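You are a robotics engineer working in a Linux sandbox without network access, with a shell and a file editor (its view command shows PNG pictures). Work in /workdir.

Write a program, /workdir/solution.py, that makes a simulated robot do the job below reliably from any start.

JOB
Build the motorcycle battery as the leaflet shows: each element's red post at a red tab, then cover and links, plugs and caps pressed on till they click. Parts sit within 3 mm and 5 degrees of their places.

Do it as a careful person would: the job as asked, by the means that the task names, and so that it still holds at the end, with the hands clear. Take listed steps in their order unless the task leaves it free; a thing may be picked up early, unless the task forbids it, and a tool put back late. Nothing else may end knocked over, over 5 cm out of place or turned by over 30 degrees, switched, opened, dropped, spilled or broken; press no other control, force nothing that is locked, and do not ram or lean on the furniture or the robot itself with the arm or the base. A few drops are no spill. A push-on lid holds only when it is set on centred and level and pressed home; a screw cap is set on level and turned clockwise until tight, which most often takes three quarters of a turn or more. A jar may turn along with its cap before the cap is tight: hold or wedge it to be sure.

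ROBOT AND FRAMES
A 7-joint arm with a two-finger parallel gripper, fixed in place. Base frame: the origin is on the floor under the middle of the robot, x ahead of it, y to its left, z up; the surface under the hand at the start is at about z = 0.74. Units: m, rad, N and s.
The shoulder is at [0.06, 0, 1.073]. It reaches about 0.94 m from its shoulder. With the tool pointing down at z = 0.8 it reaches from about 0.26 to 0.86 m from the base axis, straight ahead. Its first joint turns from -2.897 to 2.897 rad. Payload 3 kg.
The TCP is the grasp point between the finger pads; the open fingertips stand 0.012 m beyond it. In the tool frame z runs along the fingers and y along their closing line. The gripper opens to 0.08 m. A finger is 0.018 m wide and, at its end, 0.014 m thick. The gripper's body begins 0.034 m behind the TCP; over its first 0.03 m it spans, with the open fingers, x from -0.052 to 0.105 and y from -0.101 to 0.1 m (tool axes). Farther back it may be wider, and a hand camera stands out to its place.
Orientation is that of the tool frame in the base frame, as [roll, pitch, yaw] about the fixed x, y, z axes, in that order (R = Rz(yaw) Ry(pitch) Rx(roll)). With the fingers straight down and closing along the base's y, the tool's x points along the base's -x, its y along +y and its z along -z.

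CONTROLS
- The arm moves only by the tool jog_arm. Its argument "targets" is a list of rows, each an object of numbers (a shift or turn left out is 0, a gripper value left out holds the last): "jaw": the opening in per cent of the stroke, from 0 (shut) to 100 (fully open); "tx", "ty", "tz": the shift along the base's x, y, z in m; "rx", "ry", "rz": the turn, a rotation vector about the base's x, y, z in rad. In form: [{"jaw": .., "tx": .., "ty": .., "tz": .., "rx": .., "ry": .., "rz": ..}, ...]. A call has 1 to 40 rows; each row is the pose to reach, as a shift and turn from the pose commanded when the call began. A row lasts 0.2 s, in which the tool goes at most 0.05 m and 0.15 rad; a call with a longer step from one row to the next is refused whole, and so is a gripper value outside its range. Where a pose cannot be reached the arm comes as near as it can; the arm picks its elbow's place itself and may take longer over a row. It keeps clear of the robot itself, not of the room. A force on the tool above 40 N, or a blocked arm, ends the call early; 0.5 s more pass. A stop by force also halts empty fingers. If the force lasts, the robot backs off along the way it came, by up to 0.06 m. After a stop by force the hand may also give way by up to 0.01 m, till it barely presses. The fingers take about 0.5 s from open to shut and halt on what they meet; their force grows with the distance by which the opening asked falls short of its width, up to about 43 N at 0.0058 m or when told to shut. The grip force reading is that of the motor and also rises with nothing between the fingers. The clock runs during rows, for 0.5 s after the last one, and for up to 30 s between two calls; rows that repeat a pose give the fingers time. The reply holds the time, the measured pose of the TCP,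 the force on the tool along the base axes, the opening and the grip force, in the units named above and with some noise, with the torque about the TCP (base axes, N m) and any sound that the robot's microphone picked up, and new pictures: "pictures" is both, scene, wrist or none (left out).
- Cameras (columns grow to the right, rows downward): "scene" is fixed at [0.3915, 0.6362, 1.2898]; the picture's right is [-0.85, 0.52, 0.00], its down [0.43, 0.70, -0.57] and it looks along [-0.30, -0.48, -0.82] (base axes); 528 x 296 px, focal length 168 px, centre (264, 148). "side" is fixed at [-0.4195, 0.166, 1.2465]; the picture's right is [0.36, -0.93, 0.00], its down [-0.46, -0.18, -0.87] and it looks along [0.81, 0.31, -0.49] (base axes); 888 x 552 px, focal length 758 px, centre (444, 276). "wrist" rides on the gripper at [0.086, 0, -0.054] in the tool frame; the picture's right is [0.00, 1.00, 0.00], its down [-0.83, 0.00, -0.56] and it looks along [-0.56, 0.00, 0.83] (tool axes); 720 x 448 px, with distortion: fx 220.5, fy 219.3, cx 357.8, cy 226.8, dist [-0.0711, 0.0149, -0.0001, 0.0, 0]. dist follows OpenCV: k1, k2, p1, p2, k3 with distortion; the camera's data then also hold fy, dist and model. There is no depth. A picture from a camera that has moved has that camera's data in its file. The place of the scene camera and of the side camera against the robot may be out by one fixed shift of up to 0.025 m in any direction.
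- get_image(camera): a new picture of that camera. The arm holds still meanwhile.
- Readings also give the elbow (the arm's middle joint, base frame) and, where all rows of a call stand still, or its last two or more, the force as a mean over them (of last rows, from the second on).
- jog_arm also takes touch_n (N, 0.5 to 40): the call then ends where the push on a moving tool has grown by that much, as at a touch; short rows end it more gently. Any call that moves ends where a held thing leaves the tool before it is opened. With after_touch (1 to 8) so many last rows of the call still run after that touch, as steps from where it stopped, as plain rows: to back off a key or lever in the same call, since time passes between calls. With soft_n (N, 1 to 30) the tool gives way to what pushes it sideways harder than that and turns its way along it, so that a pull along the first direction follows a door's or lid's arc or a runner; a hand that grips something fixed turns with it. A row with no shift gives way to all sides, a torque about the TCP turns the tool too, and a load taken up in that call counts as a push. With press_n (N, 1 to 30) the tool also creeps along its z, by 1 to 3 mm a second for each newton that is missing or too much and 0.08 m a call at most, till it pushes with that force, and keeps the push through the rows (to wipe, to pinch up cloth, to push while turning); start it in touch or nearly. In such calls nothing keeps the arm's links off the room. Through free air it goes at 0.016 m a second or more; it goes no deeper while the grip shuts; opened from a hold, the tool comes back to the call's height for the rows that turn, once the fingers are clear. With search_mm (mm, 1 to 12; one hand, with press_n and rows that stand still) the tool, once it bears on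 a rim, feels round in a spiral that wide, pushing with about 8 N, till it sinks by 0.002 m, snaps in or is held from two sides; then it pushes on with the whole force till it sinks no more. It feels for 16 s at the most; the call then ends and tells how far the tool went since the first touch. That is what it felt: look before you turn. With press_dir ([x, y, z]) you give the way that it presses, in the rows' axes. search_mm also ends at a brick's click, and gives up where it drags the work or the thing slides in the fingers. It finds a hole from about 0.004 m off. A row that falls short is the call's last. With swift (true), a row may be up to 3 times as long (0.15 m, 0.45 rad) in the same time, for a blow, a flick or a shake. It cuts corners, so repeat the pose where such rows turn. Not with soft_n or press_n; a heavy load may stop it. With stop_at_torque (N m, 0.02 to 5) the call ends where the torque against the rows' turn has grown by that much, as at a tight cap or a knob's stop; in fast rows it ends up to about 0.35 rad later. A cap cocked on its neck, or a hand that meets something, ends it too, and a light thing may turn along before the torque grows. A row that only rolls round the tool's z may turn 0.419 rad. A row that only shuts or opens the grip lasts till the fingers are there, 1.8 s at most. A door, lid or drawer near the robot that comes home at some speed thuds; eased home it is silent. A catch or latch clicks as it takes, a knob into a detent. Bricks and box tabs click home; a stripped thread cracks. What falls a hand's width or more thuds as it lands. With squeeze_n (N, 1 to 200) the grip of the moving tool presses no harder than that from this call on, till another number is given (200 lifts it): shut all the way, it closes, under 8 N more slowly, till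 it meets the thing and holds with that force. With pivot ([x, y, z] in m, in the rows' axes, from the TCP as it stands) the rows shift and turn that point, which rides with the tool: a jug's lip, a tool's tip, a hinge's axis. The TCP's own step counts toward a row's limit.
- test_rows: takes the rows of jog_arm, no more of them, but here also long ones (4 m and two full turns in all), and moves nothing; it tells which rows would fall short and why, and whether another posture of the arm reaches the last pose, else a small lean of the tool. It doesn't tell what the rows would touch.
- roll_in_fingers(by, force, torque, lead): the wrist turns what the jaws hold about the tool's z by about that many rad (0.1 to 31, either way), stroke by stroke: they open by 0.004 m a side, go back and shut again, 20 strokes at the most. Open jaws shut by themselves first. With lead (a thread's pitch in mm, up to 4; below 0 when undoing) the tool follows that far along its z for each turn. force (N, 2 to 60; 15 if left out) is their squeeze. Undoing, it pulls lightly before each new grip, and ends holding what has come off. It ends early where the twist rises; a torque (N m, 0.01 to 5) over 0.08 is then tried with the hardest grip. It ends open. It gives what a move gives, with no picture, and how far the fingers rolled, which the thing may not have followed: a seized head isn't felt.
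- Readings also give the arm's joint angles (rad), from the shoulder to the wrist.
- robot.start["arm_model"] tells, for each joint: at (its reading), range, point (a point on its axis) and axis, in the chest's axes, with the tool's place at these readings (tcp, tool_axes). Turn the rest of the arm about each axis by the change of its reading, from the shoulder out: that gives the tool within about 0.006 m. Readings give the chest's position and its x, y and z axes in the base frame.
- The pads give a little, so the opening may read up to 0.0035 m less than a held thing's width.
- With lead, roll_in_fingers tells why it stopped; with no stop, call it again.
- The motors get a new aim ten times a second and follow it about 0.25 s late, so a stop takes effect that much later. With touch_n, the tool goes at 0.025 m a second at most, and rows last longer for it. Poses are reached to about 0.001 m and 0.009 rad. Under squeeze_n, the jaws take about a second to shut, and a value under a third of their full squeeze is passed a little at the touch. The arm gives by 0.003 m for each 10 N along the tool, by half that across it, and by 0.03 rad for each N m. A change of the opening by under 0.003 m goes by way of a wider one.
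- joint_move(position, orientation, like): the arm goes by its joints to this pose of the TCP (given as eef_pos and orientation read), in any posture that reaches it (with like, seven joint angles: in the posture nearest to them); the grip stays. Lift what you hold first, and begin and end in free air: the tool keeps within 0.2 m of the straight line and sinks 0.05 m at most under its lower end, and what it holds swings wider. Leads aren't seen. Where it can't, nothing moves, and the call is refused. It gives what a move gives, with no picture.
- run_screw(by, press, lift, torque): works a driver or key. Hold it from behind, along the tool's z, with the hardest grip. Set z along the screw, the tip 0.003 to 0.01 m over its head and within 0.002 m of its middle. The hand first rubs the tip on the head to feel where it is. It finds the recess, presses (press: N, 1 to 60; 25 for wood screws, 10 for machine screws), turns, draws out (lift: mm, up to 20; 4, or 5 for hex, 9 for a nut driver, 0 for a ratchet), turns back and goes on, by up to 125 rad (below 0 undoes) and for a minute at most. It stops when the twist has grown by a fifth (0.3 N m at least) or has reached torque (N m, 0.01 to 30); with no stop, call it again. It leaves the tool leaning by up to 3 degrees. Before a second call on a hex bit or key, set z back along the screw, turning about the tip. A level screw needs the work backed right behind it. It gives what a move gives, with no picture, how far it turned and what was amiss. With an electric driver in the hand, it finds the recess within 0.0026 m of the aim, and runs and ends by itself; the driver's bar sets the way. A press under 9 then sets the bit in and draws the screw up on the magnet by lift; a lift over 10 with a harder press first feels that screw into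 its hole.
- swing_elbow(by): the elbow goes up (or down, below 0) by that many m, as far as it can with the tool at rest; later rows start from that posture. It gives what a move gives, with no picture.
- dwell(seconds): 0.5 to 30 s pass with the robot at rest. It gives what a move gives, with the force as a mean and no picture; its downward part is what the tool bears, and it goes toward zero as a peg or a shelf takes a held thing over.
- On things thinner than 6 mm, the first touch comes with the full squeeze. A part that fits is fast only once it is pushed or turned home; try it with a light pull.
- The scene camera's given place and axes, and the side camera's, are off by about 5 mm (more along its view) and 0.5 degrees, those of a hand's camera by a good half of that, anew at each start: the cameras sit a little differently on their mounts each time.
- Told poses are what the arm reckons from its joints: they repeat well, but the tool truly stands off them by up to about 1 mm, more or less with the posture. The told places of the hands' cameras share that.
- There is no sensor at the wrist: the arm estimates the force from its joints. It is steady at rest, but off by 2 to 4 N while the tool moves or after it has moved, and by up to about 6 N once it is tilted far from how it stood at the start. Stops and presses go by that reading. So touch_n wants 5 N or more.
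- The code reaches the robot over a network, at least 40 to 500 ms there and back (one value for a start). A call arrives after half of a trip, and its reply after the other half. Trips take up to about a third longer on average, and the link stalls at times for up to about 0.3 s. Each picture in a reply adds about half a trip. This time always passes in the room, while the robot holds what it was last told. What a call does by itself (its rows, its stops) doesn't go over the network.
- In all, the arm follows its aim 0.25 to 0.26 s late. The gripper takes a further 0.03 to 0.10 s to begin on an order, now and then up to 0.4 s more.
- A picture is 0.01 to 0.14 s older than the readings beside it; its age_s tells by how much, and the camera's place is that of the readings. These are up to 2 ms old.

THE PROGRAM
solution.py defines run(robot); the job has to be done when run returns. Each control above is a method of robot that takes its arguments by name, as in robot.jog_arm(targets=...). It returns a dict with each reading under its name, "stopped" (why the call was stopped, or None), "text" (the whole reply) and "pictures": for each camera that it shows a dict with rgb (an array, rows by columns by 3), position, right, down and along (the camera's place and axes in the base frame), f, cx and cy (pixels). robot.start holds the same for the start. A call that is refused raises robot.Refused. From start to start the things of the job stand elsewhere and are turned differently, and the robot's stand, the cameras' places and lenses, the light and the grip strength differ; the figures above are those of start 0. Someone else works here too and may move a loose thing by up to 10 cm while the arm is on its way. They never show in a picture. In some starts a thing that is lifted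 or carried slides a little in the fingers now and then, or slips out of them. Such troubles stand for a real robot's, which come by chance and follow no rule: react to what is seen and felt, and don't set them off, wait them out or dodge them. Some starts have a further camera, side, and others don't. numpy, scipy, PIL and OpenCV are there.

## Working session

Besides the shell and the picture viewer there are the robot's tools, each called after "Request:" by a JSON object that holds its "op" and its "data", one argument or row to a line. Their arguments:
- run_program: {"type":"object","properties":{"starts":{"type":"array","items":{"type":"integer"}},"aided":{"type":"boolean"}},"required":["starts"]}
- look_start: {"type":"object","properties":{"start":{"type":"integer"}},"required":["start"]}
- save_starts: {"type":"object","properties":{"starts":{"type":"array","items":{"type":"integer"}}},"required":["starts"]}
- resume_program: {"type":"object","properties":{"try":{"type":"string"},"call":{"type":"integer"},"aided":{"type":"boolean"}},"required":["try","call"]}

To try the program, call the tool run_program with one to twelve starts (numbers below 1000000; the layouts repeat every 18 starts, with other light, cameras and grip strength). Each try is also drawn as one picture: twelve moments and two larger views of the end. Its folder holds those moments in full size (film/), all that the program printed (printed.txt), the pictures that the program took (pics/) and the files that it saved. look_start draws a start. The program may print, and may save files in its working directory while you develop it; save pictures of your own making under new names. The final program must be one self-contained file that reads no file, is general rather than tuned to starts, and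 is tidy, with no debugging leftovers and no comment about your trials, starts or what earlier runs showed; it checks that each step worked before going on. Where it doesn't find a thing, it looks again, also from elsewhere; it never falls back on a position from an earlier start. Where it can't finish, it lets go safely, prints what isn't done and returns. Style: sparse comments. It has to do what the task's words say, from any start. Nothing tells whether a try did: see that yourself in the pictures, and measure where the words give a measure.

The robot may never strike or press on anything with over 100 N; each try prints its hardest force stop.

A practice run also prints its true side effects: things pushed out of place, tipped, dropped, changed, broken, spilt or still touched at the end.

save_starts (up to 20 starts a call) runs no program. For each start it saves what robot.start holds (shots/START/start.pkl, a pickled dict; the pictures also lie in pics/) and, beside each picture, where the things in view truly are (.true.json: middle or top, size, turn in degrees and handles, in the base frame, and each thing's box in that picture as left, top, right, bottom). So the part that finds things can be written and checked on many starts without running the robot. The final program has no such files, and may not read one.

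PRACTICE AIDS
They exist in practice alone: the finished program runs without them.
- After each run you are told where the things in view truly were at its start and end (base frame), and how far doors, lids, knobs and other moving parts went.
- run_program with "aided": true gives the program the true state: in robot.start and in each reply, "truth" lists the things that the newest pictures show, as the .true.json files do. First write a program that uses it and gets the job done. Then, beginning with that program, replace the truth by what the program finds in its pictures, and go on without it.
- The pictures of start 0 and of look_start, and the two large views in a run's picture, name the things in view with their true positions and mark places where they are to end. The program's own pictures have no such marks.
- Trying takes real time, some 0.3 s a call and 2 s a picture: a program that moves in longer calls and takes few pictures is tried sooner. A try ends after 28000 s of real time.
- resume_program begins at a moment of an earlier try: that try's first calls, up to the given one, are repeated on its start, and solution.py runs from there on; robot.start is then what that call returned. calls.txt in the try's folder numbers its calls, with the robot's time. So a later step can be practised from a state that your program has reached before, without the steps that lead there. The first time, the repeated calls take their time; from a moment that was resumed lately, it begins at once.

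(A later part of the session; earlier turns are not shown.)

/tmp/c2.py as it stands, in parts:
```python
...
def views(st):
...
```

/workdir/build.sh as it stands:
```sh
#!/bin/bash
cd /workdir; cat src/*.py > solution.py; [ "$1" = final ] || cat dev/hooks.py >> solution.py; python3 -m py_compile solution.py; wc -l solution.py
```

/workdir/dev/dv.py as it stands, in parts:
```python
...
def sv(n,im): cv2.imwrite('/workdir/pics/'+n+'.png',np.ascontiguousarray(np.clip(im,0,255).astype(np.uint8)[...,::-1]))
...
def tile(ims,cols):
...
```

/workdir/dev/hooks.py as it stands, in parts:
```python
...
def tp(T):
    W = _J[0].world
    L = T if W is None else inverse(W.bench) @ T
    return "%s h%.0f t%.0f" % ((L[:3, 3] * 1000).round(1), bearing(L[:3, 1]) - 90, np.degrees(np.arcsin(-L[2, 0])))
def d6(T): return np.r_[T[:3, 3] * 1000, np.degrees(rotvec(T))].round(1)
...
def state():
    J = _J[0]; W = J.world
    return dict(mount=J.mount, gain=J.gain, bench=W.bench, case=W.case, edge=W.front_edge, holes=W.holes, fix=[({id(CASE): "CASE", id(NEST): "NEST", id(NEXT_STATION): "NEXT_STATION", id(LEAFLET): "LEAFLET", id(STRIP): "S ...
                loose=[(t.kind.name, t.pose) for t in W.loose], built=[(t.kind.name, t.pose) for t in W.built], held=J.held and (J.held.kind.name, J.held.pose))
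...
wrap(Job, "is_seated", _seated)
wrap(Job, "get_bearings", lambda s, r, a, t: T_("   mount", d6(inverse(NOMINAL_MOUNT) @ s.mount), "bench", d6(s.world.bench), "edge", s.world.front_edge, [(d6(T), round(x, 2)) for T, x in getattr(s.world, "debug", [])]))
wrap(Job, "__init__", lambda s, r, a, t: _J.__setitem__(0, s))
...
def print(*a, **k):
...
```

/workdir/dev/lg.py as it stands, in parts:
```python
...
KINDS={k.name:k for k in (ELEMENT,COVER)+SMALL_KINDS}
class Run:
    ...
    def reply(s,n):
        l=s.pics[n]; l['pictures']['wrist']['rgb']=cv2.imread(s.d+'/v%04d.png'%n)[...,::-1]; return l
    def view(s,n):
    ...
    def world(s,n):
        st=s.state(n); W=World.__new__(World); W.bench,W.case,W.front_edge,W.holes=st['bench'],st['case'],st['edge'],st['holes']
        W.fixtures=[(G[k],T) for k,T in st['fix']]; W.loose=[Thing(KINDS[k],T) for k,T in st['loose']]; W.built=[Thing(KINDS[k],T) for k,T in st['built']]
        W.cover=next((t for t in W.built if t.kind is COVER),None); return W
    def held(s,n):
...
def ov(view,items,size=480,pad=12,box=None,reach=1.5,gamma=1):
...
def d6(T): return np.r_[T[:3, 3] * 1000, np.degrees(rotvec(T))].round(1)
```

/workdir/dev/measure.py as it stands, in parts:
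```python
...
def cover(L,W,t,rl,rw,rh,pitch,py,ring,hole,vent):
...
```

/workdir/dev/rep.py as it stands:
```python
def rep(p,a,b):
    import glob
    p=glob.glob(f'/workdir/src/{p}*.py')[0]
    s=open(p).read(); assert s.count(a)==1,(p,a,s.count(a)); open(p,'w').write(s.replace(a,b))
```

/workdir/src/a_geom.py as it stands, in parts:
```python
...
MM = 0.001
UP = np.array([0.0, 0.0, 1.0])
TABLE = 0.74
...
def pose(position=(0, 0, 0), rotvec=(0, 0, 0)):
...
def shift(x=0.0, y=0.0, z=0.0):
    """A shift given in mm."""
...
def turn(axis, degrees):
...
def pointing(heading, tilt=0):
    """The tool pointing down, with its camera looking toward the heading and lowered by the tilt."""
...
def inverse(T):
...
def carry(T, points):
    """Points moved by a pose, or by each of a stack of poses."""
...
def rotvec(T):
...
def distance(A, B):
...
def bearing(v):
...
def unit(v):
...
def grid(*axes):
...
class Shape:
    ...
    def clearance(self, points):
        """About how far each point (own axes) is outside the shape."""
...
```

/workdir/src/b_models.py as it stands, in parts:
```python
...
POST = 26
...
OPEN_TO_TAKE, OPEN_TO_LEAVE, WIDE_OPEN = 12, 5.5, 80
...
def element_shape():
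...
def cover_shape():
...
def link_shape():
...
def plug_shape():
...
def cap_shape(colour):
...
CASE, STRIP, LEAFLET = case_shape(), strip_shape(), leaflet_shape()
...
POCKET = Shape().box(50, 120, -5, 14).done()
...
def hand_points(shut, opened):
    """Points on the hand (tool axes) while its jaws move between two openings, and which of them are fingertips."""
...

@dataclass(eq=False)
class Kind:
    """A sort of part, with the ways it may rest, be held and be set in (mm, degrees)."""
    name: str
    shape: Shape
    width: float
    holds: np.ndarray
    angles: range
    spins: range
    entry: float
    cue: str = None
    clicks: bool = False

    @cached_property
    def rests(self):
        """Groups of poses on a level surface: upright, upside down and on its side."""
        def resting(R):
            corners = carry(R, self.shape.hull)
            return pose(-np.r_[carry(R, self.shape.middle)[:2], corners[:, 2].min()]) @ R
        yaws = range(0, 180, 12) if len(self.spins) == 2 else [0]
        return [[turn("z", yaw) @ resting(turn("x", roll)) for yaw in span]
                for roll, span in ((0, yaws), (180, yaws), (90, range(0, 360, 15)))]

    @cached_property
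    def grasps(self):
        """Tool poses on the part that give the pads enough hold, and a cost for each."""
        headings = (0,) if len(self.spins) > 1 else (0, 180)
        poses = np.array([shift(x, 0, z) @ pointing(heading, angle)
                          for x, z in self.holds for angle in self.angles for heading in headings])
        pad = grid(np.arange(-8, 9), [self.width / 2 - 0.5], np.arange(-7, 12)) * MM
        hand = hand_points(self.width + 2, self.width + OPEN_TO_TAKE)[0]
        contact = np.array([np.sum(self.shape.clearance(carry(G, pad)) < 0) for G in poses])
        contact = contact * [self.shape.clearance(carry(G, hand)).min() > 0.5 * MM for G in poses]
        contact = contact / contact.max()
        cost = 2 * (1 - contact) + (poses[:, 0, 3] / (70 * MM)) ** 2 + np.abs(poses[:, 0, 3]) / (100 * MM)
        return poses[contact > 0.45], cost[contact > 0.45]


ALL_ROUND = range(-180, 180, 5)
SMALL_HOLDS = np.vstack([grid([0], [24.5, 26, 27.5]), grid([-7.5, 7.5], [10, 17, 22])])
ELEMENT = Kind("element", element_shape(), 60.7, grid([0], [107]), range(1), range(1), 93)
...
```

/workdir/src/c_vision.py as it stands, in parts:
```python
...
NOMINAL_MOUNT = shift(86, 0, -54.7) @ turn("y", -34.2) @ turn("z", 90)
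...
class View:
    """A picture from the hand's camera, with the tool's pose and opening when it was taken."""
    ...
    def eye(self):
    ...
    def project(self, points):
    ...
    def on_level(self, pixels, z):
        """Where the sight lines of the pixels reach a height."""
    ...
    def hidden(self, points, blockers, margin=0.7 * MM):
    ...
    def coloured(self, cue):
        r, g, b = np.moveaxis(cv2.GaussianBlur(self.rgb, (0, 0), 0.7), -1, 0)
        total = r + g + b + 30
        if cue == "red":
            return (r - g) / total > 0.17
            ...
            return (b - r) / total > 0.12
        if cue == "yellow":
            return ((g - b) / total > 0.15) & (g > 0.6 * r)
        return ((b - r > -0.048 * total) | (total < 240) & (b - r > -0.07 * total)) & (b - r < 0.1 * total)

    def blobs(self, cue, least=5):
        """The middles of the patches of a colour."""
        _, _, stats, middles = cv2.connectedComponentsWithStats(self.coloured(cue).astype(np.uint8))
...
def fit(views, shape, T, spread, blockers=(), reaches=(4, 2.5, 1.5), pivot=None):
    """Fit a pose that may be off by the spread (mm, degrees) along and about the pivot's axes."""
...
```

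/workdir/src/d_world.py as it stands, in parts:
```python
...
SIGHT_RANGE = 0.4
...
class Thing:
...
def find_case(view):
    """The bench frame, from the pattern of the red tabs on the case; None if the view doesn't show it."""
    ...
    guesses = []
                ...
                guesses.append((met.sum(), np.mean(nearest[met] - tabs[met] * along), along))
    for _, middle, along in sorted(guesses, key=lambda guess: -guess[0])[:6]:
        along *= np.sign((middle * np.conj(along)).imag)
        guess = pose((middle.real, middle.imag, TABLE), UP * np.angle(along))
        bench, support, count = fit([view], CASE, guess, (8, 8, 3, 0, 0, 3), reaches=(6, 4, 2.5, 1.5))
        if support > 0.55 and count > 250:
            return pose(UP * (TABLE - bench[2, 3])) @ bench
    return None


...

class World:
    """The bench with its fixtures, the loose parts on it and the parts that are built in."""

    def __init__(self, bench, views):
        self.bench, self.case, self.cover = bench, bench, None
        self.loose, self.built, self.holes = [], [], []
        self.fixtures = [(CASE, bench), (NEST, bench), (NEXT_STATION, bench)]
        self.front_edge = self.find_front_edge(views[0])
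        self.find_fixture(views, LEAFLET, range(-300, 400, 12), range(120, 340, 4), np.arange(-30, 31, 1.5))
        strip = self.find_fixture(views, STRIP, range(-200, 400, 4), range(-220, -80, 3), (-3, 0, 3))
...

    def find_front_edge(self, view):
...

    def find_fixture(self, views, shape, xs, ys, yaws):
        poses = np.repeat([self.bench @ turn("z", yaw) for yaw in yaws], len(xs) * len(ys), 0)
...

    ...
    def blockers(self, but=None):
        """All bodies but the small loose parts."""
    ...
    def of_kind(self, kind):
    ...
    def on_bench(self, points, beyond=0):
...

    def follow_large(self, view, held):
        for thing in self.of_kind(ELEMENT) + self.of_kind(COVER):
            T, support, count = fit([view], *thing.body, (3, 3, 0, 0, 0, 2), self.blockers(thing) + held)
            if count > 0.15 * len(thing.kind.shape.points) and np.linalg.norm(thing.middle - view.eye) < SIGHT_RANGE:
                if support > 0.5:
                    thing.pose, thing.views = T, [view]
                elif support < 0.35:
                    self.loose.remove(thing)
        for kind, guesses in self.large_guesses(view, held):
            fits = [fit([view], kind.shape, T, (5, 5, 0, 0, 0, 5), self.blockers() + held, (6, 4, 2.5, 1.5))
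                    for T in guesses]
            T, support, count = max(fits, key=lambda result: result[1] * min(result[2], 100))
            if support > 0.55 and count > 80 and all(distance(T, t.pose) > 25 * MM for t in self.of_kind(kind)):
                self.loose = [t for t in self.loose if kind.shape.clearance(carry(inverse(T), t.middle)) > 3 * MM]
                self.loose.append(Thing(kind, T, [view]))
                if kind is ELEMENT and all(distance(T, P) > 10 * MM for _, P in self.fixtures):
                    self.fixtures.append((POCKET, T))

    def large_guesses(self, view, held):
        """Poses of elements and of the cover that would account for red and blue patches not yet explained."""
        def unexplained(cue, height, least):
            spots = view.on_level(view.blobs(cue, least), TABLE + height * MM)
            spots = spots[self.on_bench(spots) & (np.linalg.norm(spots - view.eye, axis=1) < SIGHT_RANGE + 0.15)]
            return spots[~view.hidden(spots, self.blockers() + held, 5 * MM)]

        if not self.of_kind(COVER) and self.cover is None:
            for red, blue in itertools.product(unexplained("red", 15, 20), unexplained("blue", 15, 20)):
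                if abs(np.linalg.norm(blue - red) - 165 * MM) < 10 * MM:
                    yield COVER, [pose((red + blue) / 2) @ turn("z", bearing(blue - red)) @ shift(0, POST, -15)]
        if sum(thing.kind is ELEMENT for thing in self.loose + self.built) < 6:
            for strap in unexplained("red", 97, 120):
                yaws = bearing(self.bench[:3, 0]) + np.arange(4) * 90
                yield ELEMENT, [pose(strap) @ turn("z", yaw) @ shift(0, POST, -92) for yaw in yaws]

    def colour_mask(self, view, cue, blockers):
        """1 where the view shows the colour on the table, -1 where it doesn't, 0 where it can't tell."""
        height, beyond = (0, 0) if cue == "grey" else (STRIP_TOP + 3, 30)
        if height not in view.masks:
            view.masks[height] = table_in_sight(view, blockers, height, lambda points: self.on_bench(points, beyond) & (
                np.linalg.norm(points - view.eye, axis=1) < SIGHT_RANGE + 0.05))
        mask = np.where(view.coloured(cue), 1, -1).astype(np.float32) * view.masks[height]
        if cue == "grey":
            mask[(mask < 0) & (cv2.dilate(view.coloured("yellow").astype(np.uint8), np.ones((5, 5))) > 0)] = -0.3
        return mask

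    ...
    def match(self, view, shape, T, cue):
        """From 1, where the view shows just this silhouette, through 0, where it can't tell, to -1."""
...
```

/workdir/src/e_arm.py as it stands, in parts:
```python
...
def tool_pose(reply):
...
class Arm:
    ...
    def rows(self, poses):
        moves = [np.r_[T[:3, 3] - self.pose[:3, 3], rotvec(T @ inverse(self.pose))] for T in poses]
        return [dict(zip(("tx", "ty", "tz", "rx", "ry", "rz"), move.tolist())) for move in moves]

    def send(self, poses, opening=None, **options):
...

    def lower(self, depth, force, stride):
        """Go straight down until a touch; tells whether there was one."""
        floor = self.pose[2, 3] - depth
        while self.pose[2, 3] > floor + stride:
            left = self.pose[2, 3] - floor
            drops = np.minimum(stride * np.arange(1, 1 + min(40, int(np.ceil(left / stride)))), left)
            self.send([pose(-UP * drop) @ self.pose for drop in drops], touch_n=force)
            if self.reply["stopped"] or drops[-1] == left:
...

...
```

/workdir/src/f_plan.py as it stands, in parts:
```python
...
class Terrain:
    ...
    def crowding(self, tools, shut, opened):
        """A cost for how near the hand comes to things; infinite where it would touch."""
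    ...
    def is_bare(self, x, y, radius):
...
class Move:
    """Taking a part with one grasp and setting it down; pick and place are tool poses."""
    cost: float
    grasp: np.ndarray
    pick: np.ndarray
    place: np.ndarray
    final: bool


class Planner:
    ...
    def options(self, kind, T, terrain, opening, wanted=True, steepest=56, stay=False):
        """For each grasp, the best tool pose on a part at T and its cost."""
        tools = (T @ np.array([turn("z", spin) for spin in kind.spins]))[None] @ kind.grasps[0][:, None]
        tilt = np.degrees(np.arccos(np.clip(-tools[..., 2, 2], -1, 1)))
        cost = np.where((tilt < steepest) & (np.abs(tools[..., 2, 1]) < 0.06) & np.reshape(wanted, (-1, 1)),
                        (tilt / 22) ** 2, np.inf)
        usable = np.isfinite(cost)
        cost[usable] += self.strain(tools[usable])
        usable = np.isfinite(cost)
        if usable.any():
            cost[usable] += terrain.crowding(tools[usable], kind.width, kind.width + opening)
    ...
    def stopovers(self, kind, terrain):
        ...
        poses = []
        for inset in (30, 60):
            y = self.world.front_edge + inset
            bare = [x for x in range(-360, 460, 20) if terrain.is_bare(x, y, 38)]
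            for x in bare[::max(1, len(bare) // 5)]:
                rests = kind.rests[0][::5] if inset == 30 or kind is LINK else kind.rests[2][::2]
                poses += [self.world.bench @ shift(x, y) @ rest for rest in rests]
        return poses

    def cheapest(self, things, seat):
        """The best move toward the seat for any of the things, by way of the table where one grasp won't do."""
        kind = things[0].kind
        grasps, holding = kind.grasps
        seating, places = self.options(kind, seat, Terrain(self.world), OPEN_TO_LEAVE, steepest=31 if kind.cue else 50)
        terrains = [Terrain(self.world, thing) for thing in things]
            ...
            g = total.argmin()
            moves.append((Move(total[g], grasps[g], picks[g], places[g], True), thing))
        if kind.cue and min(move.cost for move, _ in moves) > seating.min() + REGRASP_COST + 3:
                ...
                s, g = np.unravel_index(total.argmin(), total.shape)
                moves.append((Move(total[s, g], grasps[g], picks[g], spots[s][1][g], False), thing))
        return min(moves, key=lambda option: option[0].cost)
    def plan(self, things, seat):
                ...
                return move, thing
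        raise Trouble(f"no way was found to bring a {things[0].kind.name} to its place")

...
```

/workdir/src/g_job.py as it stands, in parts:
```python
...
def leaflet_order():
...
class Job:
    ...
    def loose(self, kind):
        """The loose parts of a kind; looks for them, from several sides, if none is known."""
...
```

View /workdir/pics/t.png

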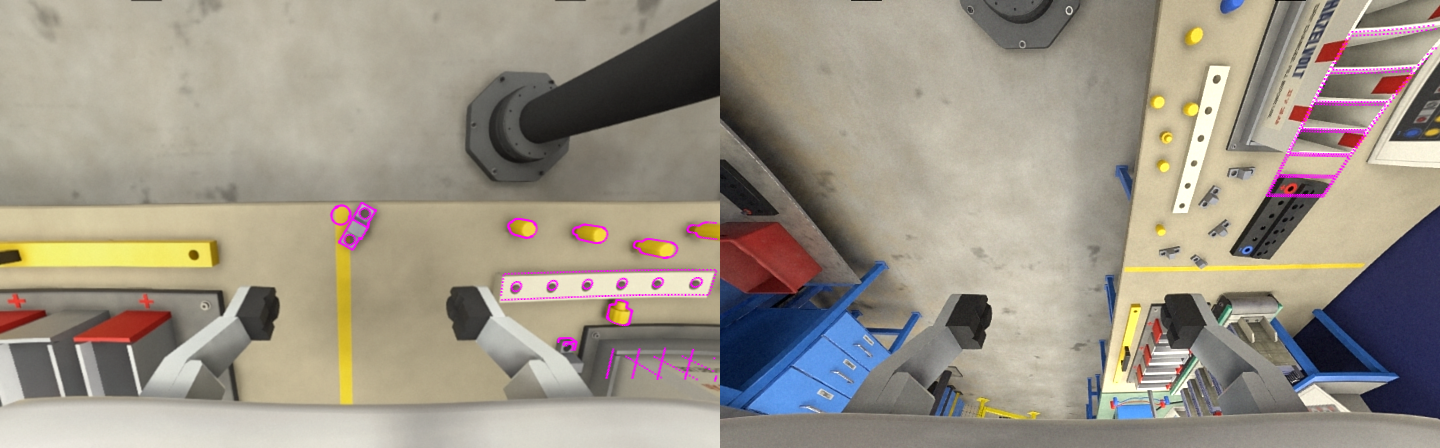

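```bash
cd /workdir && python3 - <<'E'
import sys,re; sys.path.insert(0,'dev')
from rep import rep
# ---- models: several widths
s=open('src/b_models.py').read()
i=s.index('@dataclass(eq=False)\nclass Kind:')
s=s[:i]+'''@dataclass(eq=False)
class Kind:
    """A sort of part, with the ways it may rest, be held and be set in (mm, degrees).

    Each grip gives the heading of the tool on the part, the part's width there, places for the TCP and a cost.
    """
    name: str
    shape: Shape
    grips: list
    angles: range
    spins: range
    entry: float
    cue: str = None
    clicks: bool = False

    @cached_property
    def rests(self):
        """Groups of poses on a level surface: upright, upside down and on its side."""
        def resting(R):
            corners = carry(R, self.shape.hull)
            return pose(-np.r_[carry(R, self.shape.middle)[:2], corners[:, 2].min()]) @ R
        yaws = range(0, 180, 12) if len(self.spins) == 2 else [0]
        return [[turn("z", yaw) @ resting(turn("x", roll)) for yaw in span]
                for roll, span in ((0, yaws), (180, yaws), (90, range(0, 360, 15)))]

    @cached_property
    def grasps(self):
        """Tool poses on the part that give the pads enough hold, with the width and a cost for each."""
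        groups = []
        for heading, width, holds, extra in self.grips:
            poses = np.array([turn("z", heading) @ shift(x, 0, z) @ pointing(0, angle)
                              for x, z in holds for angle in self.angles])
            pad = grid(np.arange(-8, 9), [width / 2 - 0.5], np.arange(-7, 12)) * MM
            hand = hand_points(width + 2, width + OPEN_TO_TAKE)[0]
            contact = np.array([np.sum(self.shape.clearance(carry(G, pad)) < 0) for G in poses])
            contact = contact * [self.shape.clearance(carry(G, hand)).min() > 0.5 * MM for G in poses]
            contact = contact / contact.max()
            aside = np.linalg.norm(poses[:, :2, 3], axis=1) / MM
            cost = extra + 2 * (1 - contact) + (aside / 70) ** 2 + aside / 100
            good = contact > (0.25 if extra else 0.45)
            groups.append((poses[good], np.full(good.sum(), width), cost[good]))
        return tuple(np.concatenate(column) for column in zip(*groups))


ALL_ROUND = range(-180, 180, 5)
SMALL_HOLDS = np.vstack([grid([0], [24.5, 26, 27.5]), grid([-7.5, 7.5], [10, 17, 22])])
END_HOLDS = np.vstack([grid([0], [13.5, 15, 16.5]), grid([-7.5, 7.5], [4, 10, 16])])
RIB_HOLDS = grid([-80, -66, -45, -20, 0, 20, 45, 66, 80], [28, 29.5, 31])
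ELEMENT = Kind("element", element_shape(), [(heading, 60.7, [(0, 107)], 0) for heading in (0, 180)],
               range(1), range(1), 93)
COVER = Kind("cover", cover_shape(), [(heading, 22, RIB_HOLDS, 0) for heading in (0, 180)],
             range(-30, 50, 5), range(1), 26)
LINK = Kind("link", link_shape(), [(0, 16.8, SMALL_HOLDS, 0), (90, 49.6, END_HOLDS, 2)],
            ALL_ROUND, range(0, 360, 180), 11, "grey")
PLUG = Kind("plug", plug_shape(), [(0, 18.3, SMALL_HOLDS, 0)], ALL_ROUND, range(0, 360, 10), 9, "yellow", clicks=True)
RED_CAP, BLUE_CAP = (Kind(f"{colour} cap", cap_shape(colour), [(0, 19, SMALL_HOLDS, 0)], ALL_ROUND, range(0, 360, 10),
                          11, colour, clicks=True) for colour in ("red", "blue"))
SMALL_KINDS = (PLUG, RED_CAP, BLUE_CAP, LINK)
'''
open('src/b_models.py','w').write(s)
# ---- planner
rep('f_','''    grasp: np.ndarray
    pick''','''    grasp: np.ndarray
    width: float
    pick''')
rep('f_','''        tools = (T @ np.array([turn("z", spin) for spin in kind.spins]))[None] @ kind.grasps[0][:, None]
''','''        grasps, widths, _ = kind.grasps
        tools = (T @ np.array([turn("z", spin) for spin in kind.spins]))[None] @ grasps[:, None]
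''')
rep('f_','''        cost = np.where((tilt < steepest) & (np.abs(tools[..., 2, 1]) < 0.06) & np.reshape(wanted, (-1, 1)),
                        (tilt / 22) ** 2, np.inf)
''','''        level = np.abs(tools[..., 2, 1]) < (0.09 if kind.cue else 0.5)
        cost = np.where((tilt < steepest) & level & np.reshape(wanted, (-1, 1)), (tilt / 22) ** 2, np.inf)
''')
rep('f_','''        usable = np.isfinite(cost)
        if usable.any():
            cost[usable] += terrain.crowding(tools[usable], kind.width, kind.width + opening)
''','''        for width in set(widths):
            usable = np.isfinite(cost) & (widths == width)[:, None]
            if usable.any():
                cost[usable] += terrain.crowding(tools[usable], width, width + opening)
''')
rep('f_','''        grasps, holding = kind.grasps
''','''        grasps, widths, holding = kind.grasps
''')
rep('f_','''Move(total[g], grasps[g], picks''','''Move(total[g], grasps[g], widths[g], picks''')
rep('f_','''Move(total[s, g], grasps[g], picks''','''Move(total[s, g], grasps[g], widths[g], picks''')
rep('f_','''        for inset in (30, 60):
            y = self.world.front_edge + inset
            bare = [x for x in range(-360, 460, 20) if terrain.is_bare(x, y, 38)]
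            for x in bare[::max(1, len(bare) // 5)]:
                rests = kind.rests[0][::5] if inset == 30 or kind is LINK else kind.rests[2][::2]
                poses += [self.world.bench @ shift(x, y) @ rest for rest in rests]
        return poses
''','''        upright, lying = kind.rests[0][::4], kind.rests[2][::2]
        rows = ((35, upright), (80, upright), (140, upright)) if kind is LINK else ((30, upright), (60, lying))
        for inset, rests in rows:
            y = self.world.front_edge + inset
            bare = [x for x in range(-360, 400, 20) if terrain.is_bare(x, y, 38)]
            for x in bare[::max(1, len(bare) // 5)]:
                poses += [self.world.bench @ shift(x, y) @ rest for rest in rests]
        return poses
''')
rep('f_','''f"no way was found to bring a {things[0].kind.name} to its place"''','''f"no way was found to bring the {things[0].kind.name} to its place"''')
# ---- arm
rep('e_','''        moves = [np.r_[T[:3, 3] - self.pose[:3, 3], rotvec(T @ inverse(self.pose))] for T in poses]
        return [dict(zip(("tx", "ty", "tz", "rx", "ry", "rz"), move.tolist())) for move in moves]
''','''        rows, turned = [], np.zeros(3)
        for T in poses:
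            short = rotvec(T @ inverse(self.pose))
            turned = min(short, short - 2 * np.pi * unit(short), key=lambda way: np.linalg.norm(way - turned))
            move = np.r_[T[:3, 3] - self.pose[:3, 3], turned]
            rows.append(dict(zip(("tx", "ty", "tz", "rx", "ry", "rz"), move.tolist())))
        return rows
''')
rep('e_','''    def lower(self, depth, force, stride):
        """Go straight down until a touch; tells whether there was one."""
        floor = self.pose[2, 3] - depth
''','''    def lower(self, depth, force, stride, up=UP):
        """Go down until a touch; tells whether there was one."""
        floor = self.pose[2, 3] - depth
''')
rep('e_','''pose(-UP * drop) @ self.pose for drop in drops''','''pose(-up * drop) @ self.pose for drop in drops''')
# ---- case
rep('d_','''    for _, middle, along in sorted(guesses, key=lambda guess: -guess[0])[:6]:
        along *= np.sign((middle * np.conj(along)).imag)
        guess = pose((middle.real, middle.imag, TABLE), UP * np.angle(along))
        bench, support, count = fit([view], CASE, guess, (8, 8, 3, 0, 0, 3), reaches=(6, 4, 2.5, 1.5))
        if support > 0.55 and count > 250:
            return pose(UP * (TABLE - bench[2, 3])) @ bench
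    return None
''','''    fits = []
    for _, middle, along in sorted(guesses, key=lambda guess: -guess[0])[:12]:
        along *= np.sign((middle * np.conj(along)).imag)
        guess = pose((middle.real, middle.imag, TABLE), UP * np.angle(along))
        bench, support, count = fit([view], CASE, guess, (8, 8, 3, 0, 0, 3), reaches=(6, 4, 2.5, 1.5))
        if support > 0.55 and count > 250:
            fits.append((support, pose(UP * (TABLE - bench[2, 3])) @ bench))
    return max(fits, key=lambda result: result[0], default=(0, None))[1]
''')
E
cat > /tmp/a.py <<'E'
exec(open('/workdir/dev/lg.py').read())
for s in range(1,7):
    R=Run(f'010_start{s}'); W=R.world(8)
    for n in (1,2,3):
        l=R.reply(n); v=View(l['pictures']['wrist'],tool_pose(l),l['width'],NOMINAL_MOUNT,np.ones(3)); t=time.time(); b=find_case(v); print(s,n,None if b is None else d6(inverse(W.bench)@b),round(time.time()-t,1),end=' | ')
    print()
R=Run('010_start1'); W=R.world(200); W.loose=[t for t in W.loose if carry(inverse(W.bench),t.middle)[0]<.43]
class A: pose=R.view(200).tool; can_reach=lambda *a:True
P=Planner(W,A()); S={s.name:s for s in leaflet_order()}
def tp(T):
    L = inverse(W.bench) @ T
    return "%s h%.0f t%.0f" % ((L[:3, 3] * 1000).round(1), bearing(L[:3, 1]) - 90, np.degrees(np.arcsin(-L[2, 0])))
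for t in W.of_kind(LINK):
    t0=time.time(); m,_=P.cheapest([t],W.cover.pose@S['link 2-3'].place); print(m.cost,m.width,tp(m.pick),tp(m.place),m.final,time.time()-t0)
t=Thing(LINK,W.bench@shift(300,-60)@LINK.rests[2][3]); W.loose.append(t)
t0=time.time(); m,_=P.cheapest([t],W.cover.pose@S['link 2-3'].place); print(m.cost,m.width,tp(m.pick),tp(m.place),m.final,time.time()-t0)
print([len(k.grasps[0]) for k in KINDS.values()])
E
python3 /tmp/a.py
```

```text
1 1 [-4.6 -0.9  0.   0.   0.   0. ] 0.2 | 1 2 [-68.4   2.3   0.    0.    0.    0.3] 0.2 | 1 3 [-2.6 -2.7  0.   0.   0.   0.3] 0.2 | 
2 1 [-0.  -2.6  0.   0.   0.   0.1] 0.2 | 2 2 [-68.   -2.4   0.    0.    0.    0.2] 0.3 | 2 3 [ 2.2 -2.   0.   0.   0.   0.2] 0.2 | 
3 1 [ 1.6 -4.6  0.   0.   0.  -0.4] 0.2 | 3 2 [-64.8  -1.3   0.    0.    0.   -0.3] 0.2 | 3 3 [ 1.5  1.3  0.   0.   0.  -0.3] 0.2 | 
4 1 None 0.0 | 4 2 [-3.   0.8  0.   0.   0.  -0.1] 0.1 | 4 3 [0.9 2.5 0.  0.  0.  0.1] 0.2 | 
5 1 [ 2.7  1.9  0.   0.   0.  -0.3] 0.2 | 5 2 [-62.    1.1   0.    0.    0.   -0.3] 0.2 | 5 3 [-0.7  3.5  0.   0.   0.  -0.2] 0.2 | 
6 1 [-67.8  -1.3   0.    0.    0.    0.1] 0.1 | 6 2 [-67.   -0.6   0.    0.    0.   -0.2] 0.2 | 6 3 [-65.4  -0.9   0.    0.    0.   -0.1] 0.2 | 
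6.520083737245752 49.6 [157.4 -29.   16. ] h-181 t10 [-34.2 -33.  129.8] h-269 t10 True 0.6921830177307129
1.1524669434394421 16.8 [ 420.5 -205.3   26. ] h60 t0 [-34.3 -25.5 139.8] h-179 t0 True 0.23408293724060059
19.809331118826222 49.6 [303.2 -63.2  15.9] h-45 t-40 [ 320.  -208.5   16. ] h90 t50 False 0.9580056667327881
[2, 390, 355, 335, 335, 760]
```

```bash
cd /workdir && cat > /tmp/el.py <<'E'
def element_probes():
    """Points on an element with their normals, and what they should show: red, blue stripes or neither."""
    red = np.vstack([grid([-11, 0, 11], [-POST - 6, -POST + 6], [88]), grid([0], [-POST], [95, 100, 105, 110])])
    groups = [(red, 0 * UP, (1, 0)), (red * [1, -1, 1], 0 * UP, (-0.5, -0.5)),
              (grid([-6, 6], [-42, -12, 0, 12, 42], [81]), UP, (-0.5, 1))]
    for side in (-1, 1):
        groups += [(grid([-6, 6], [side * 46], range(10, 80, 15)), (0, side, 0), (0, 0.7)),
                   (grid([side * 11.5], [-38, 0, 38], [10, 40, 70]), (side, 0, 0), (-0.3, -0.5))]
    return [np.vstack([np.broadcast_to(group[i], (len(group[0]), len(group[i]) if i else 3)) for group in groups])
            for i in range(3)]


def element_guesses(view, pixel):
    """Poses, leaning or lying ones too, of an element whose red strap is at a pixel; the likeliest come first."""
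    points, normals, shown = element_probes()
    r, g, b = np.moveaxis(cv2.GaussianBlur(view.rgb, (0, 0), 2), -1, 0)
    maps = np.clip(np.dstack([5 * (r - g), 40 * (b - r)]) / (r + g + b + 30)[..., None], 0, 1)
    strap, random = np.array([0, -POST, 93]) * MM, np.random.default_rng(0)

    def placed(x):
        poses = np.tile(np.eye(4), (len(x), 1, 1))
        poses[:, :3, :3] = (Rotation.from_rotvec(x[:, :3] * [1, 1, 0]) * Rotation.from_rotvec(x[:, :3] * UP)).as_matrix()
        height = -carry(poses, ELEMENT.shape.hull[::3] - strap)[..., 2].min(1) + np.clip(x[:, 3], 0, 15) * MM
        poses[:, :3, 3] = view.on_level(pixel + x[:, 4:], TABLE + height[:, None]) - poses[:, :3, :3] @ strap
        return poses

    def score(x):
        poses = placed(x)
        probes = carry(poses, points * MM)
        facing = np.sum(unit(view.eye - probes) * (normals @ np.swapaxes(poses[:, :3, :3], 1, 2)), -1)
        column, row = np.moveaxis(np.clip(view.project(probes) + 0.5, 0, view.size - 1).astype(int), -1, 0)
        return np.sum(np.sum(maps[row, column] * shown, -1) * np.where(normals.any(1), facing > 0.1, 1), 1)

    x = np.c_[grid(*[np.linspace(-1.5, 1.5, 11)] * 2, np.arange(24) * np.pi / 12, [5]), np.zeros((121 * 24, 2))]
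    x = x[np.argsort(0.0 * np.hypot(x[:, 0], x[:, 1]) - score(x))[:12]]
    for spread in np.geomspace(1, 0.2, 6):
        tries = x[:, None] + spread * random.normal(size=(len(x), 80, 6)) * [0.12, 0.12, 0.12, 4, 3, 3]
        scores = score(tries.reshape(-1, 6)).reshape(len(x), -1)
        x = np.take_along_axis(tries, np.argsort(-scores)[:, :8, None], 1).mean(1)
    return placed(x[np.argsort(-score(x))])
E
cat > /tmp/a.py <<'E'
exec(open('/workdir/dev/lg.py').read()); exec(open('/tmp/el.py').read())
R=Run('010_start3'); ims=[]
for n,px in ((49,(165,262)),(49,(218,222)),(64,(390,285)),(76,(378,335)),(76,(495,228))):
    pass
for n,px in ((64,(390,285)),(49,(240,280)),(49,(218,222)),(76,(378,335)),(76,(560,225)),(7,None)):
    v=R.view(n); W=R.world(n); B=v.blobs('red',120); p=B[np.linalg.norm(B-px,axis=1).argmin()] if px else B[0]
    t=time.time(); Gs=element_guesses(v,p); t1=time.time()
    bl=[b.body for b in W.of_kind(ELEMENT) if np.linalg.norm(v.project(carry(b.pose,np.array([0,-.026,.093])))-p)>15]
    F=[fit([v],ELEMENT.shape,T,(4,4,4,4,4,4),bl,(8,6,4,2.5,1.5)) for T in Gs[:6]]
    print(n,p,round(t1-t,1),round(time.time()-t1,1))
    for T,(P,s,c) in zip(Gs,F): print('   ',d6(inverse(W.bench)@T),d6(inverse(W.bench)@P),round(s,2),c)
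    P=max(F,key=lambda r:r[1]*min(r[2],100))[0]
    ims.append(ov(v,[(ELEMENT.shape,P,bl)],size=450,pad=30))
sv('t',tile(ims,3))
E
python3 /tmp/a.py
```

```text
64 [385.68 288.01] 0.2 0.2
    [-362.2   69.7   12.5    9.4   12.5    4.7] [-352.9   74.1   17.    11.9    9.1    0.4] 0.55 220
    [-346.5   69.1    8.7    8.4    0.4    5.7] [-338.1   74.2   14.2   11.9   -0.4   -1.2] 0.96 188
    [-436.2   13.6   18.2   66.4   -0.4  145.3] [-437.    14.9   18.2   64.9   -0.2  145.4] 0.37 67
    [-344.8   71.6   12.5   10.4    1.8    2.9] [-338.1   74.2   14.2   11.9   -0.4   -1.2] 0.96 188
    [-362.9   65.4   14.4    6.8   14.6    6.2] [-354.5   66.9   14.6    7.2    9.9    2. ] 0.53 218
    [-326.9   84.4   13.3   15.9  -31.2   29.2] [-326.9   78.7   13.3   12.7  -21.    23.4] 0.41 187
49 [241.47 278.24] 0.2 0.2
    [-414.9   98.7   25.3   19.8   47.1    3.4] [-417.7   96.5   24.7   15.    46.2   -2.3] 0.56 55
    [-417.   101.5   22.3   19.    46.5    1.6] [-418.9  100.6   22.4   16.1   45.7   -3.1] 0.56 56
    [-361.1  173.2   46.8   79.6  -27.3  -11.6] [-357.3  169.2   48.6   79.9  -30.7  -13.9] 0.17 157
    [-380.4  179.4   48.7   84.9  -18.2   -4.8] [-388.6  179.5   48.1   86.3   -9.8   -9. ] 0.17 165
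    [-442.2   98.1   43.6  -87.9   82.9 -130.2] [-444.7   96.8   41.3  -86.2   80.5 -130.2] 0.37 93
    [-364.5  168.2   50.    77.   -17.2   -4.5] [-366.3  164.9   39.8   70.   -10.9  -10.7] 0.2 174
49 [216.16 225.31] 0.2 0.2
    [-281.1   79.7   13.5   13.6   10.9   -7.3] [-282.2   72.4   11.5   10.8    9.6   -3.4] 0.5 193
    [-273.1   69.8   14.5    9.3    6.5   -7. ] [-272.9   60.    11.2    4.5    3.7   -1.8] 0.65 235
    [-275.1   75.1   13.4   11.5    7.4   -8. ] [-276.5   65.1    9.6    6.7    5.4   -2.4] 0.63 235
    [-278.3   75.7   15.6   12.4   10.6   -8.8] [-281.9   72.8   12.3   11.2   10.    -4. ] 0.54 200
    [-274.5   74.1   16.7   12.6    8.8   -9.6] [-275.8   63.8   11.5    6.7    5.6   -2.2] 0.59 234
    [-272.9   73.8   13.6   11.1    5.8   -8.8] [-269.6   61.3   11.1    5.     2.1   -4.1] 0.4 235
76 [378.37 331.96] 0.2 0.2
    [-308.4   84.4   24.2   22.7  -17.6   -9.8] [-328.9   74.1   14.3   11.9   -5.4   -2.7] 0.85 161
    [-471.7   24.5   16.2   82.8  -15.6  145.8] [-471.7   25.1   17.4   84.6  -17.5  145.7] 0.37 90
    [-477.    26.    16.1   84.1  -16.4  142.8] [-477.3   26.    16.5   85.5  -17.8  144. ] 0.38 91
    [-475.1   35.2   16.3   82.   -23.2  138.8] [-477.2   30.5   15.9   83.1  -19.   141.8] 0.38 93
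    [-317.7   71.3   15.8   14.4  -17.   -12.7] [-333.5   74.3   14.    12.    -3.    -2.5] 0.88 161
    [-315.1   82.    23.4   16.3  -10.5    1.8] [-334.4   73.9   14.5   11.6   -1.9   -1.4] 0.9 161
76 [559.4  224.84] 0.2 0.2
    [-203.4  -83.7    4.1   -3.1    1.3    2.3] [-200.1  -77.     4.1   -0.5   -0.6    0.8] 0.85 239
    [-199.2  -82.6    1.4   -1.2   -2.1    3.9] [-200.1  -77.     4.1   -0.5   -0.6    0.8] 0.85 239
    [-213.1  -87.7    3.3   -6.1    8.3   -2.2] [-206.8  -88.1   -0.5   -5.     2.2    2.7] 0.66 236
    [-219.4  -92.2    5.    -9.3   12.7   -2.1] [-204.4  -92.7   -0.2   -9.5    2.5   -2.4] 0.47 236
    [-184.3  -74.1    4.6    2.7  -11.7    5.2] [-177.5  -56.1   17.4    7.2  -12.1   -2.3] 0.45 242
    [-197.2  -70.7    4.9    5.2   -2.2   -4. ] [-199.9  -76.4    4.4   -0.3   -0.6    0.8] 0.85 239
7 [209.   18.5] 0.2 0.2
    [ -63.2 -199.2   25.6   -6.4  -74.9  -36.5] [ -74.8 -215.2   25.1  -23.4  -70.   -39.4] 0.32 141
    [ -45.2 -209.7   20.5  -12.   -85.5  -25. ] [ -48.2 -217.5   17.1  -17.6  -81.1  -26.6] 0.16 146
    [-112.8  -94.    27.8   21.5  -80.5   50. ] [-114.7  -93.3   29.8   23.7  -82.    50.7] 0.16 146
    [-149.   -80.6   33.7   53.2  -40.7   30.5] [-148.2  -78.6   35.7   52.7  -44.1   33.3] 0.15 154
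    [-212.5 -135.6   28.8   25.5   88.5  -13.2] [-209.1 -131.7   32.6   29.3   92.2  -15.1] 0.11 130
    [-138.7  -86.5   30.1   50.9  -53.2   38. ] [-135.   -89.6   32.8   49.2  -55.2   35. ] 0.05 149
```

View /workdir/pics/t.png

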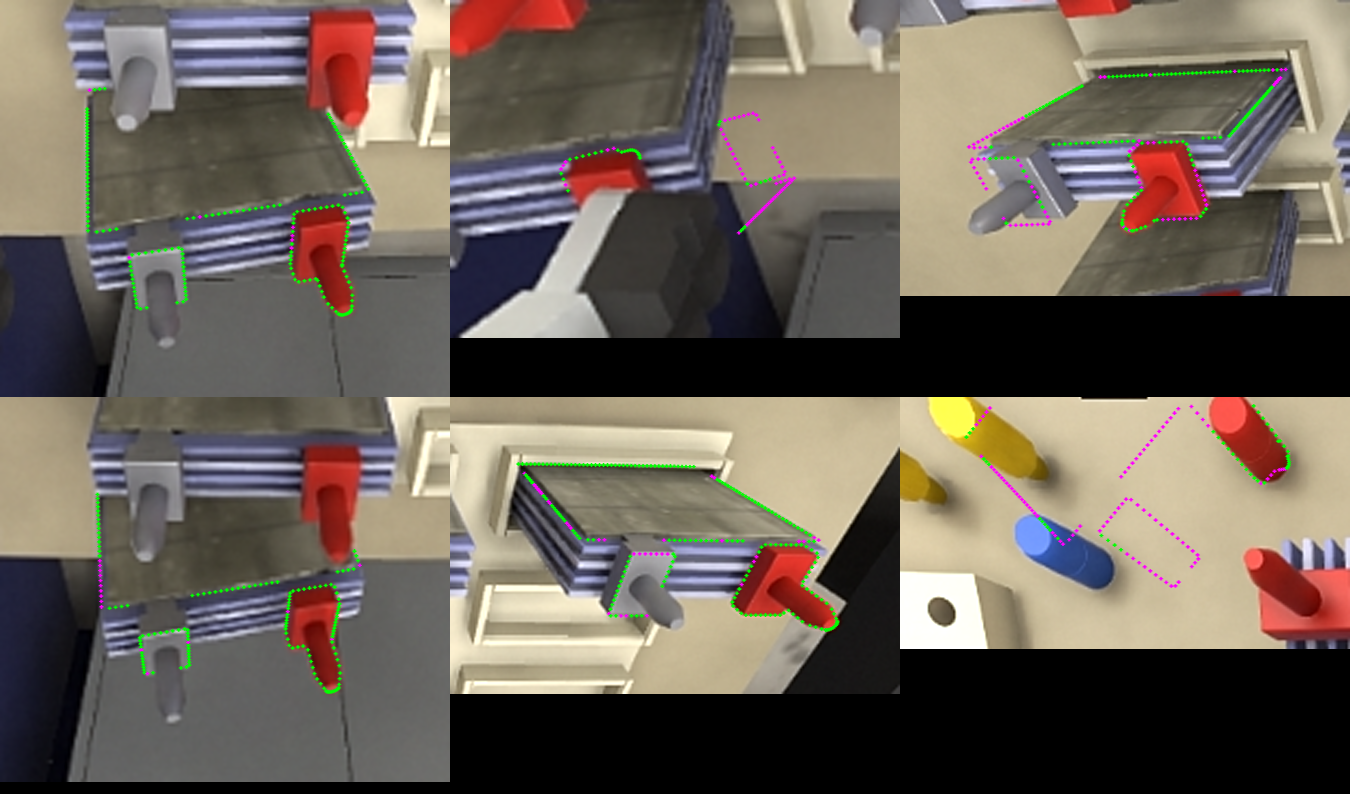

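```bash
cd /workdir && python3 - <<'E'
import sys,re; sys.path.insert(0,'dev')
from rep import rep
el=open('/tmp/el.py').read().replace("np.argsort(0.0 * np.hypot(x[:, 0], x[:, 1]) - score(x))","np.argsort(-score(x))").replace("def element_guesses(view, pixel):","def leaning_guesses(view, pixel):").replace("    return placed(x[np.argsort(-score(x))])","    return placed(x[np.argsort(-score(x))[:8]])")
rep('d_','''class World:
''',el+'''

def fit_large(view, kind, guesses, blockers, reaches):
    """The best fit of an element or the cover from several guesses; one that comes out nearly level is made level."""
    fits = [fit([view], kind.shape, T, (4, 4, 3, 3, 3, 4), blockers, reaches) for T in guesses]
    T, support, count = max(fits, key=lambda result: result[1] * min(result[2], 120))
    if T[2, 2] > np.cos(np.radians(4)):
        levels = TABLE + np.array([0, 5] if kind is ELEMENT else [0]) * MM
        top = carry(T, kind.shape.hull.max(0) * UP)
        level = pose(np.r_[top[:2], levels[np.abs(levels - T[2, 3]).argmin()]]) @ turn("z", bearing(T[:3, 0]))
        upright = fit([view], kind.shape, level, (3, 3, 0, 0, 0, 2), blockers)
        if upright[1] > support - 0.1:
            return upright
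    return T, support, count


class World:
''')
s=open('src/d_world.py').read()
i=s.index('    def follow_large(self'); j=s.index('    def colour_mask(self')
s=s[:i]+'''    def follow_large(self, view, held):
        for thing in self.of_kind(ELEMENT) + self.of_kind(COVER):
            if np.linalg.norm(thing.middle - view.eye) < SIGHT_RANGE:
                T, support, count = fit_large(view, thing.kind, [thing.pose], self.blockers(thing) + held, (4, 2.5, 1.5))
                self.note(thing.kind.name, inverse(self.bench) @ T, support, count)
                if count > 120 and support > 0.6:
                    thing.pose, thing.views = T, [view]
                elif count > 80 and support < 0.5:
                    self.loose.remove(thing)
        for kind, guesses, needed in self.large_guesses(view, held):
            T, support, count = fit_large(view, kind, guesses, self.blockers() + held, (8, 6, 4, 2.5, 1.5))
            self.note("new " + kind.name, inverse(self.bench) @ T, support, count)
            if support > needed and count > 120 and all(distance(T, t.pose) > 15 * MM for t in self.of_kind(kind)):
                self.loose = [t for t in self.loose if kind.shape.clearance(carry(inverse(T), t.middle)) > 3 * MM]
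                self.loose.append(Thing(kind, T, [view]))
                if kind is ELEMENT and not self.built and all(distance(T, P) > 40 * MM for _, P in self.fixtures):
                    self.fixtures.append((POCKET, T))

    def note(self, *a): pass

    def missing(self, kind):
        return {ELEMENT: 6, COVER: 1}[kind] > sum(thing.kind is kind for thing in self.loose + self.built)

    def large_guesses(self, view, held):
        """Poses of the cover and of elements that would account for red and blue patches not yet explained."""
        def unexplained(pixels, height):
            spots = view.on_level(pixels, TABLE + height * MM)
            spots = spots[self.on_bench(spots) & (np.linalg.norm(spots - view.eye, axis=1) < SIGHT_RANGE + 0.15)]
            return spots[~view.hidden(spots, self.blockers() + held, 5 * MM)]

        for red, blue in itertools.product(*(unexplained(view.blobs(cue, 20), 15) for cue in ("red", "blue"))):
            if self.missing(COVER) and abs(np.linalg.norm(blue - red) - 165 * MM) < 10 * MM:
                yield COVER, [pose((red + blue) / 2) @ turn("z", bearing(blue - red)) @ shift(0, POST, -15)], 0.55
        for pixel in view.blobs("red", 120)[:, None]:
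            for strap in unexplained(pixel, 97) if self.missing(ELEMENT) else ():
                yaws = bearing(self.bench[:3, 0]) + np.arange(4) * 90
                yield ELEMENT, [pose(strap) @ turn("z", yaw) @ shift(0, POST, -92) for yaw in yaws], 0.65
        for pixel in view.blobs("red", 120)[:, None] if self.searching else ():
            if self.missing(ELEMENT) and len(unexplained(pixel, 60)):
                yield ELEMENT, leaning_guesses(view, pixel[0]), 0.75

'''+s[j:]
open('src/d_world.py','w').write(s)
rep('d_','''        self.loose, self.built, self.holes = [], [], []
''','''        self.loose, self.built, self.holes, self.searching = [], [], [], False
''')
rep('d_','''        self.front_edge = self.find_front_edge(views[0])
''','''        self.front_edge, self.tape = self.find_front_edge(views[0]), self.find_tape(views)
''')
rep('d_','''    def find_fixture(self''','''    def find_tape(self, views):
        """The x of the yellow line that runs across the bench."""
        xs, ys = np.arange(300, 540, 2), np.arange(-220, 100, 10)
        points = carry(self.bench, grid(xs, ys, [0]) * MM)
        yellow = np.zeros(len(points))
        for view in views:
            column, row = np.clip(view.project(points) + 0.5, 0, view.size - 1).astype(int).T
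            yellow += view.coloured("yellow")[row, column] & ~view.hidden(points, self.fixtures[:2])
        yellow = np.convolve(yellow.reshape(len(xs), -1).sum(1), np.ones(7), "same")
        return xs[yellow.argmax()] if yellow.max() > 50 else np.inf

    def find_fixture(self''')
rep('d_','''        if cue == "grey":
            mask[(mask < 0)''','''        if cue == "yellow":
            pixels = np.argwhere(mask > 0)
            x = carry(inverse(self.bench), view.on_level(pixels[:, ::-1], TABLE))[:, 0] / MM
            mask[tuple(pixels[np.abs(x - self.tape) < 11].T)] = 0
        if cue == "grey":
            mask[(mask < 0)''')
s=open('dev/lg.py').read().replace("W.cover=next","W.tape=st.get('tape',435); W.searching=False; W.cover=next"); open('dev/lg.py','w').write(s)
s=open('dev/hooks.py').read().replace("edge=W.front_edge,","edge=W.front_edge, tape=W.tape,").replace('"edge", s.world.front_edge,','"edge", s.world.front_edge, s.world.tape,'); open('dev/hooks.py','w').write(s)
E
cat > /tmp/a.py <<'E'
exec(open('/workdir/dev/lg.py').read())
import re
N=[]
World.note=lambda s,k,T,sup,c:N.append((k,d6(T),round(float(sup),2),c))
for name in sys.argv[1:]:
    R=Run(name); obs=[]; n=0
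    for line in open(R.d+'/trace.txt'):
        m=re.match(r'(\d+) t',line)
        if m: n=int(m[1])
        if 'saw' in line: obs.append(n)
    W=R.world(obs[0]); print(name,'tape',W.find_tape([R.view(i) for i in list(R.pics)[list(R.pics).index(obs[0])-3:][:4]]))
    prev=None
    for n in obs[:14]:
        W=R.world(n-1 if prev else n)
        if not prev: W.loose=[]
        W.searching=bool(prev and n>30)
        N.clear(); t=time.time(); W.follow_large(R.view(n),[]); prev=n
        print('  ',n,len(W.of_kind(ELEMENT)),len(W.of_kind(COVER)),'%.1f'%(time.time()-t),' '.join('%s%.2f/%d%s'%({'e':'e','c':'C','n':'+'}[k[0]],s,c,'*%.0f'%np.hypot(*d[3:5]) if np.hypot(*d[3:5])>.01 else '') for k,d,s,c in N if c>60))
E
python3 /tmp/a.py 010_start3 010_start4 010_start1
```

```text
010_start3 tape 436
   5 5 0 1.1 +0.18/174 +0.89/187 +0.98/170 +0.53/127 +0.93/188 +0.91/181 +0.91/171
   7 6 0 0.6 e0.84/186 e0.92/97 e0.80/87 e0.99/80 e0.85/82 +0.13/112 +0.91/232*1
   10 6 0 0.3 e0.93/108 e0.96/132
   12 6 0 0.1 e0.92/90
   14 6 0 0.0 
   16 6 1 0.1 +0.99/425
   19 6 1 0.1 C0.99/544
   23 6 1 0.3 e0.89/85 e0.93/103 e0.89/190*1 e0.90/183
   39 5 1 0.2 e0.84/107 e0.90/85 e0.89/183
   49 4 1 0.9 e0.94/87 e0.91/184 e0.92/103 e0.80/190 e0.36/126 +0.05/139*5 +0.17/142*136
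   64 4 1 1.4 e0.97/107 e0.89/86 e0.90/182 +0.24/107*4 +0.52/182*10 +0.28/110*52 +0.97/188*12
   76 4 1 0.6 e0.75/192 e0.91/182 e0.95/163 +0.28/207*5 +0.18/88 +0.89/161*12
   91 3 1 0.9 e0.98/107 e0.86/182 +0.23/94 +0.98/186*12 +0.21/145*88
010_start4 tape 434
   6 5 1 1.1 +0.99/608 +0.14/149*11 +0.89/188 +0.95/169 +0.38/111*5 +0.22/183 +0.81/192 +0.94/188 +0.90/175
   8 6 1 0.5 e0.82/186 e0.86/97 e0.75/119 e0.77/104 e0.99/98 +0.13/120 +0.89/233
   10 6 1 0.2 e0.66/115 e0.95/108 e0.93/157
   12 6 1 0.2 e0.81/101
   14 6 1 0.1 C1.00/401
   16 6 1 0.1 C0.97/485
   19 6 1 0.1 C0.99/555
   23 6 1 0.2 e0.91/108 e0.89/183 e0.85/84 e0.88/190*1
   39 5 1 0.2 e0.88/85 e0.96/103 e0.85/184
   57 4 1 0.7 e0.84/85 e0.86/184 e0.95/103 e0.92/189*1 +0.07/79 +0.16/129*62
010_start1 tape 434
   5 5 0 1.0 +0.23/113 +0.87/188 +0.97/167 +0.40/110*4 +0.89/190 +0.91/169 +0.93/169
   7 6 0 0.4 e0.75/186 e0.90/97 e0.99/98 e0.77/138 e0.81/100 +0.81/233
   9 6 0 0.2 e0.84/118*1 e0.95/105 e0.99/139
   11 6 0 0.1 e0.86/101
   13 6 0 0.0 
   15 6 0 0.0 
   18 6 1 0.1 +0.99/561
   22 6 1 0.2 e0.69/106 e0.86/86 e0.87/184 e0.85/191*1
   37 5 1 0.2 e0.84/86 e0.86/104 e0.88/184
   52 4 1 0.8 e0.90/84 e0.90/184 e0.94/188*1 e0.90/104 +0.14/150*91
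   67 3 1 0.8 e0.72/106 e0.84/183 e0.89/84 +0.11/78 +0.27/127*10 +0.33/71*90
   86 2 1 0.7 e0.91/183 e0.95/188*1 +0.16/79 +0.17/179*98
   105 1 1 0.8 e0.85/183 +0.15/104 +0.16/234*7 +0.21/144*99
   123 0 1 0.8 C1.00/570 +0.13/123*7 +0.23/88*8 +0.26/148*115
```

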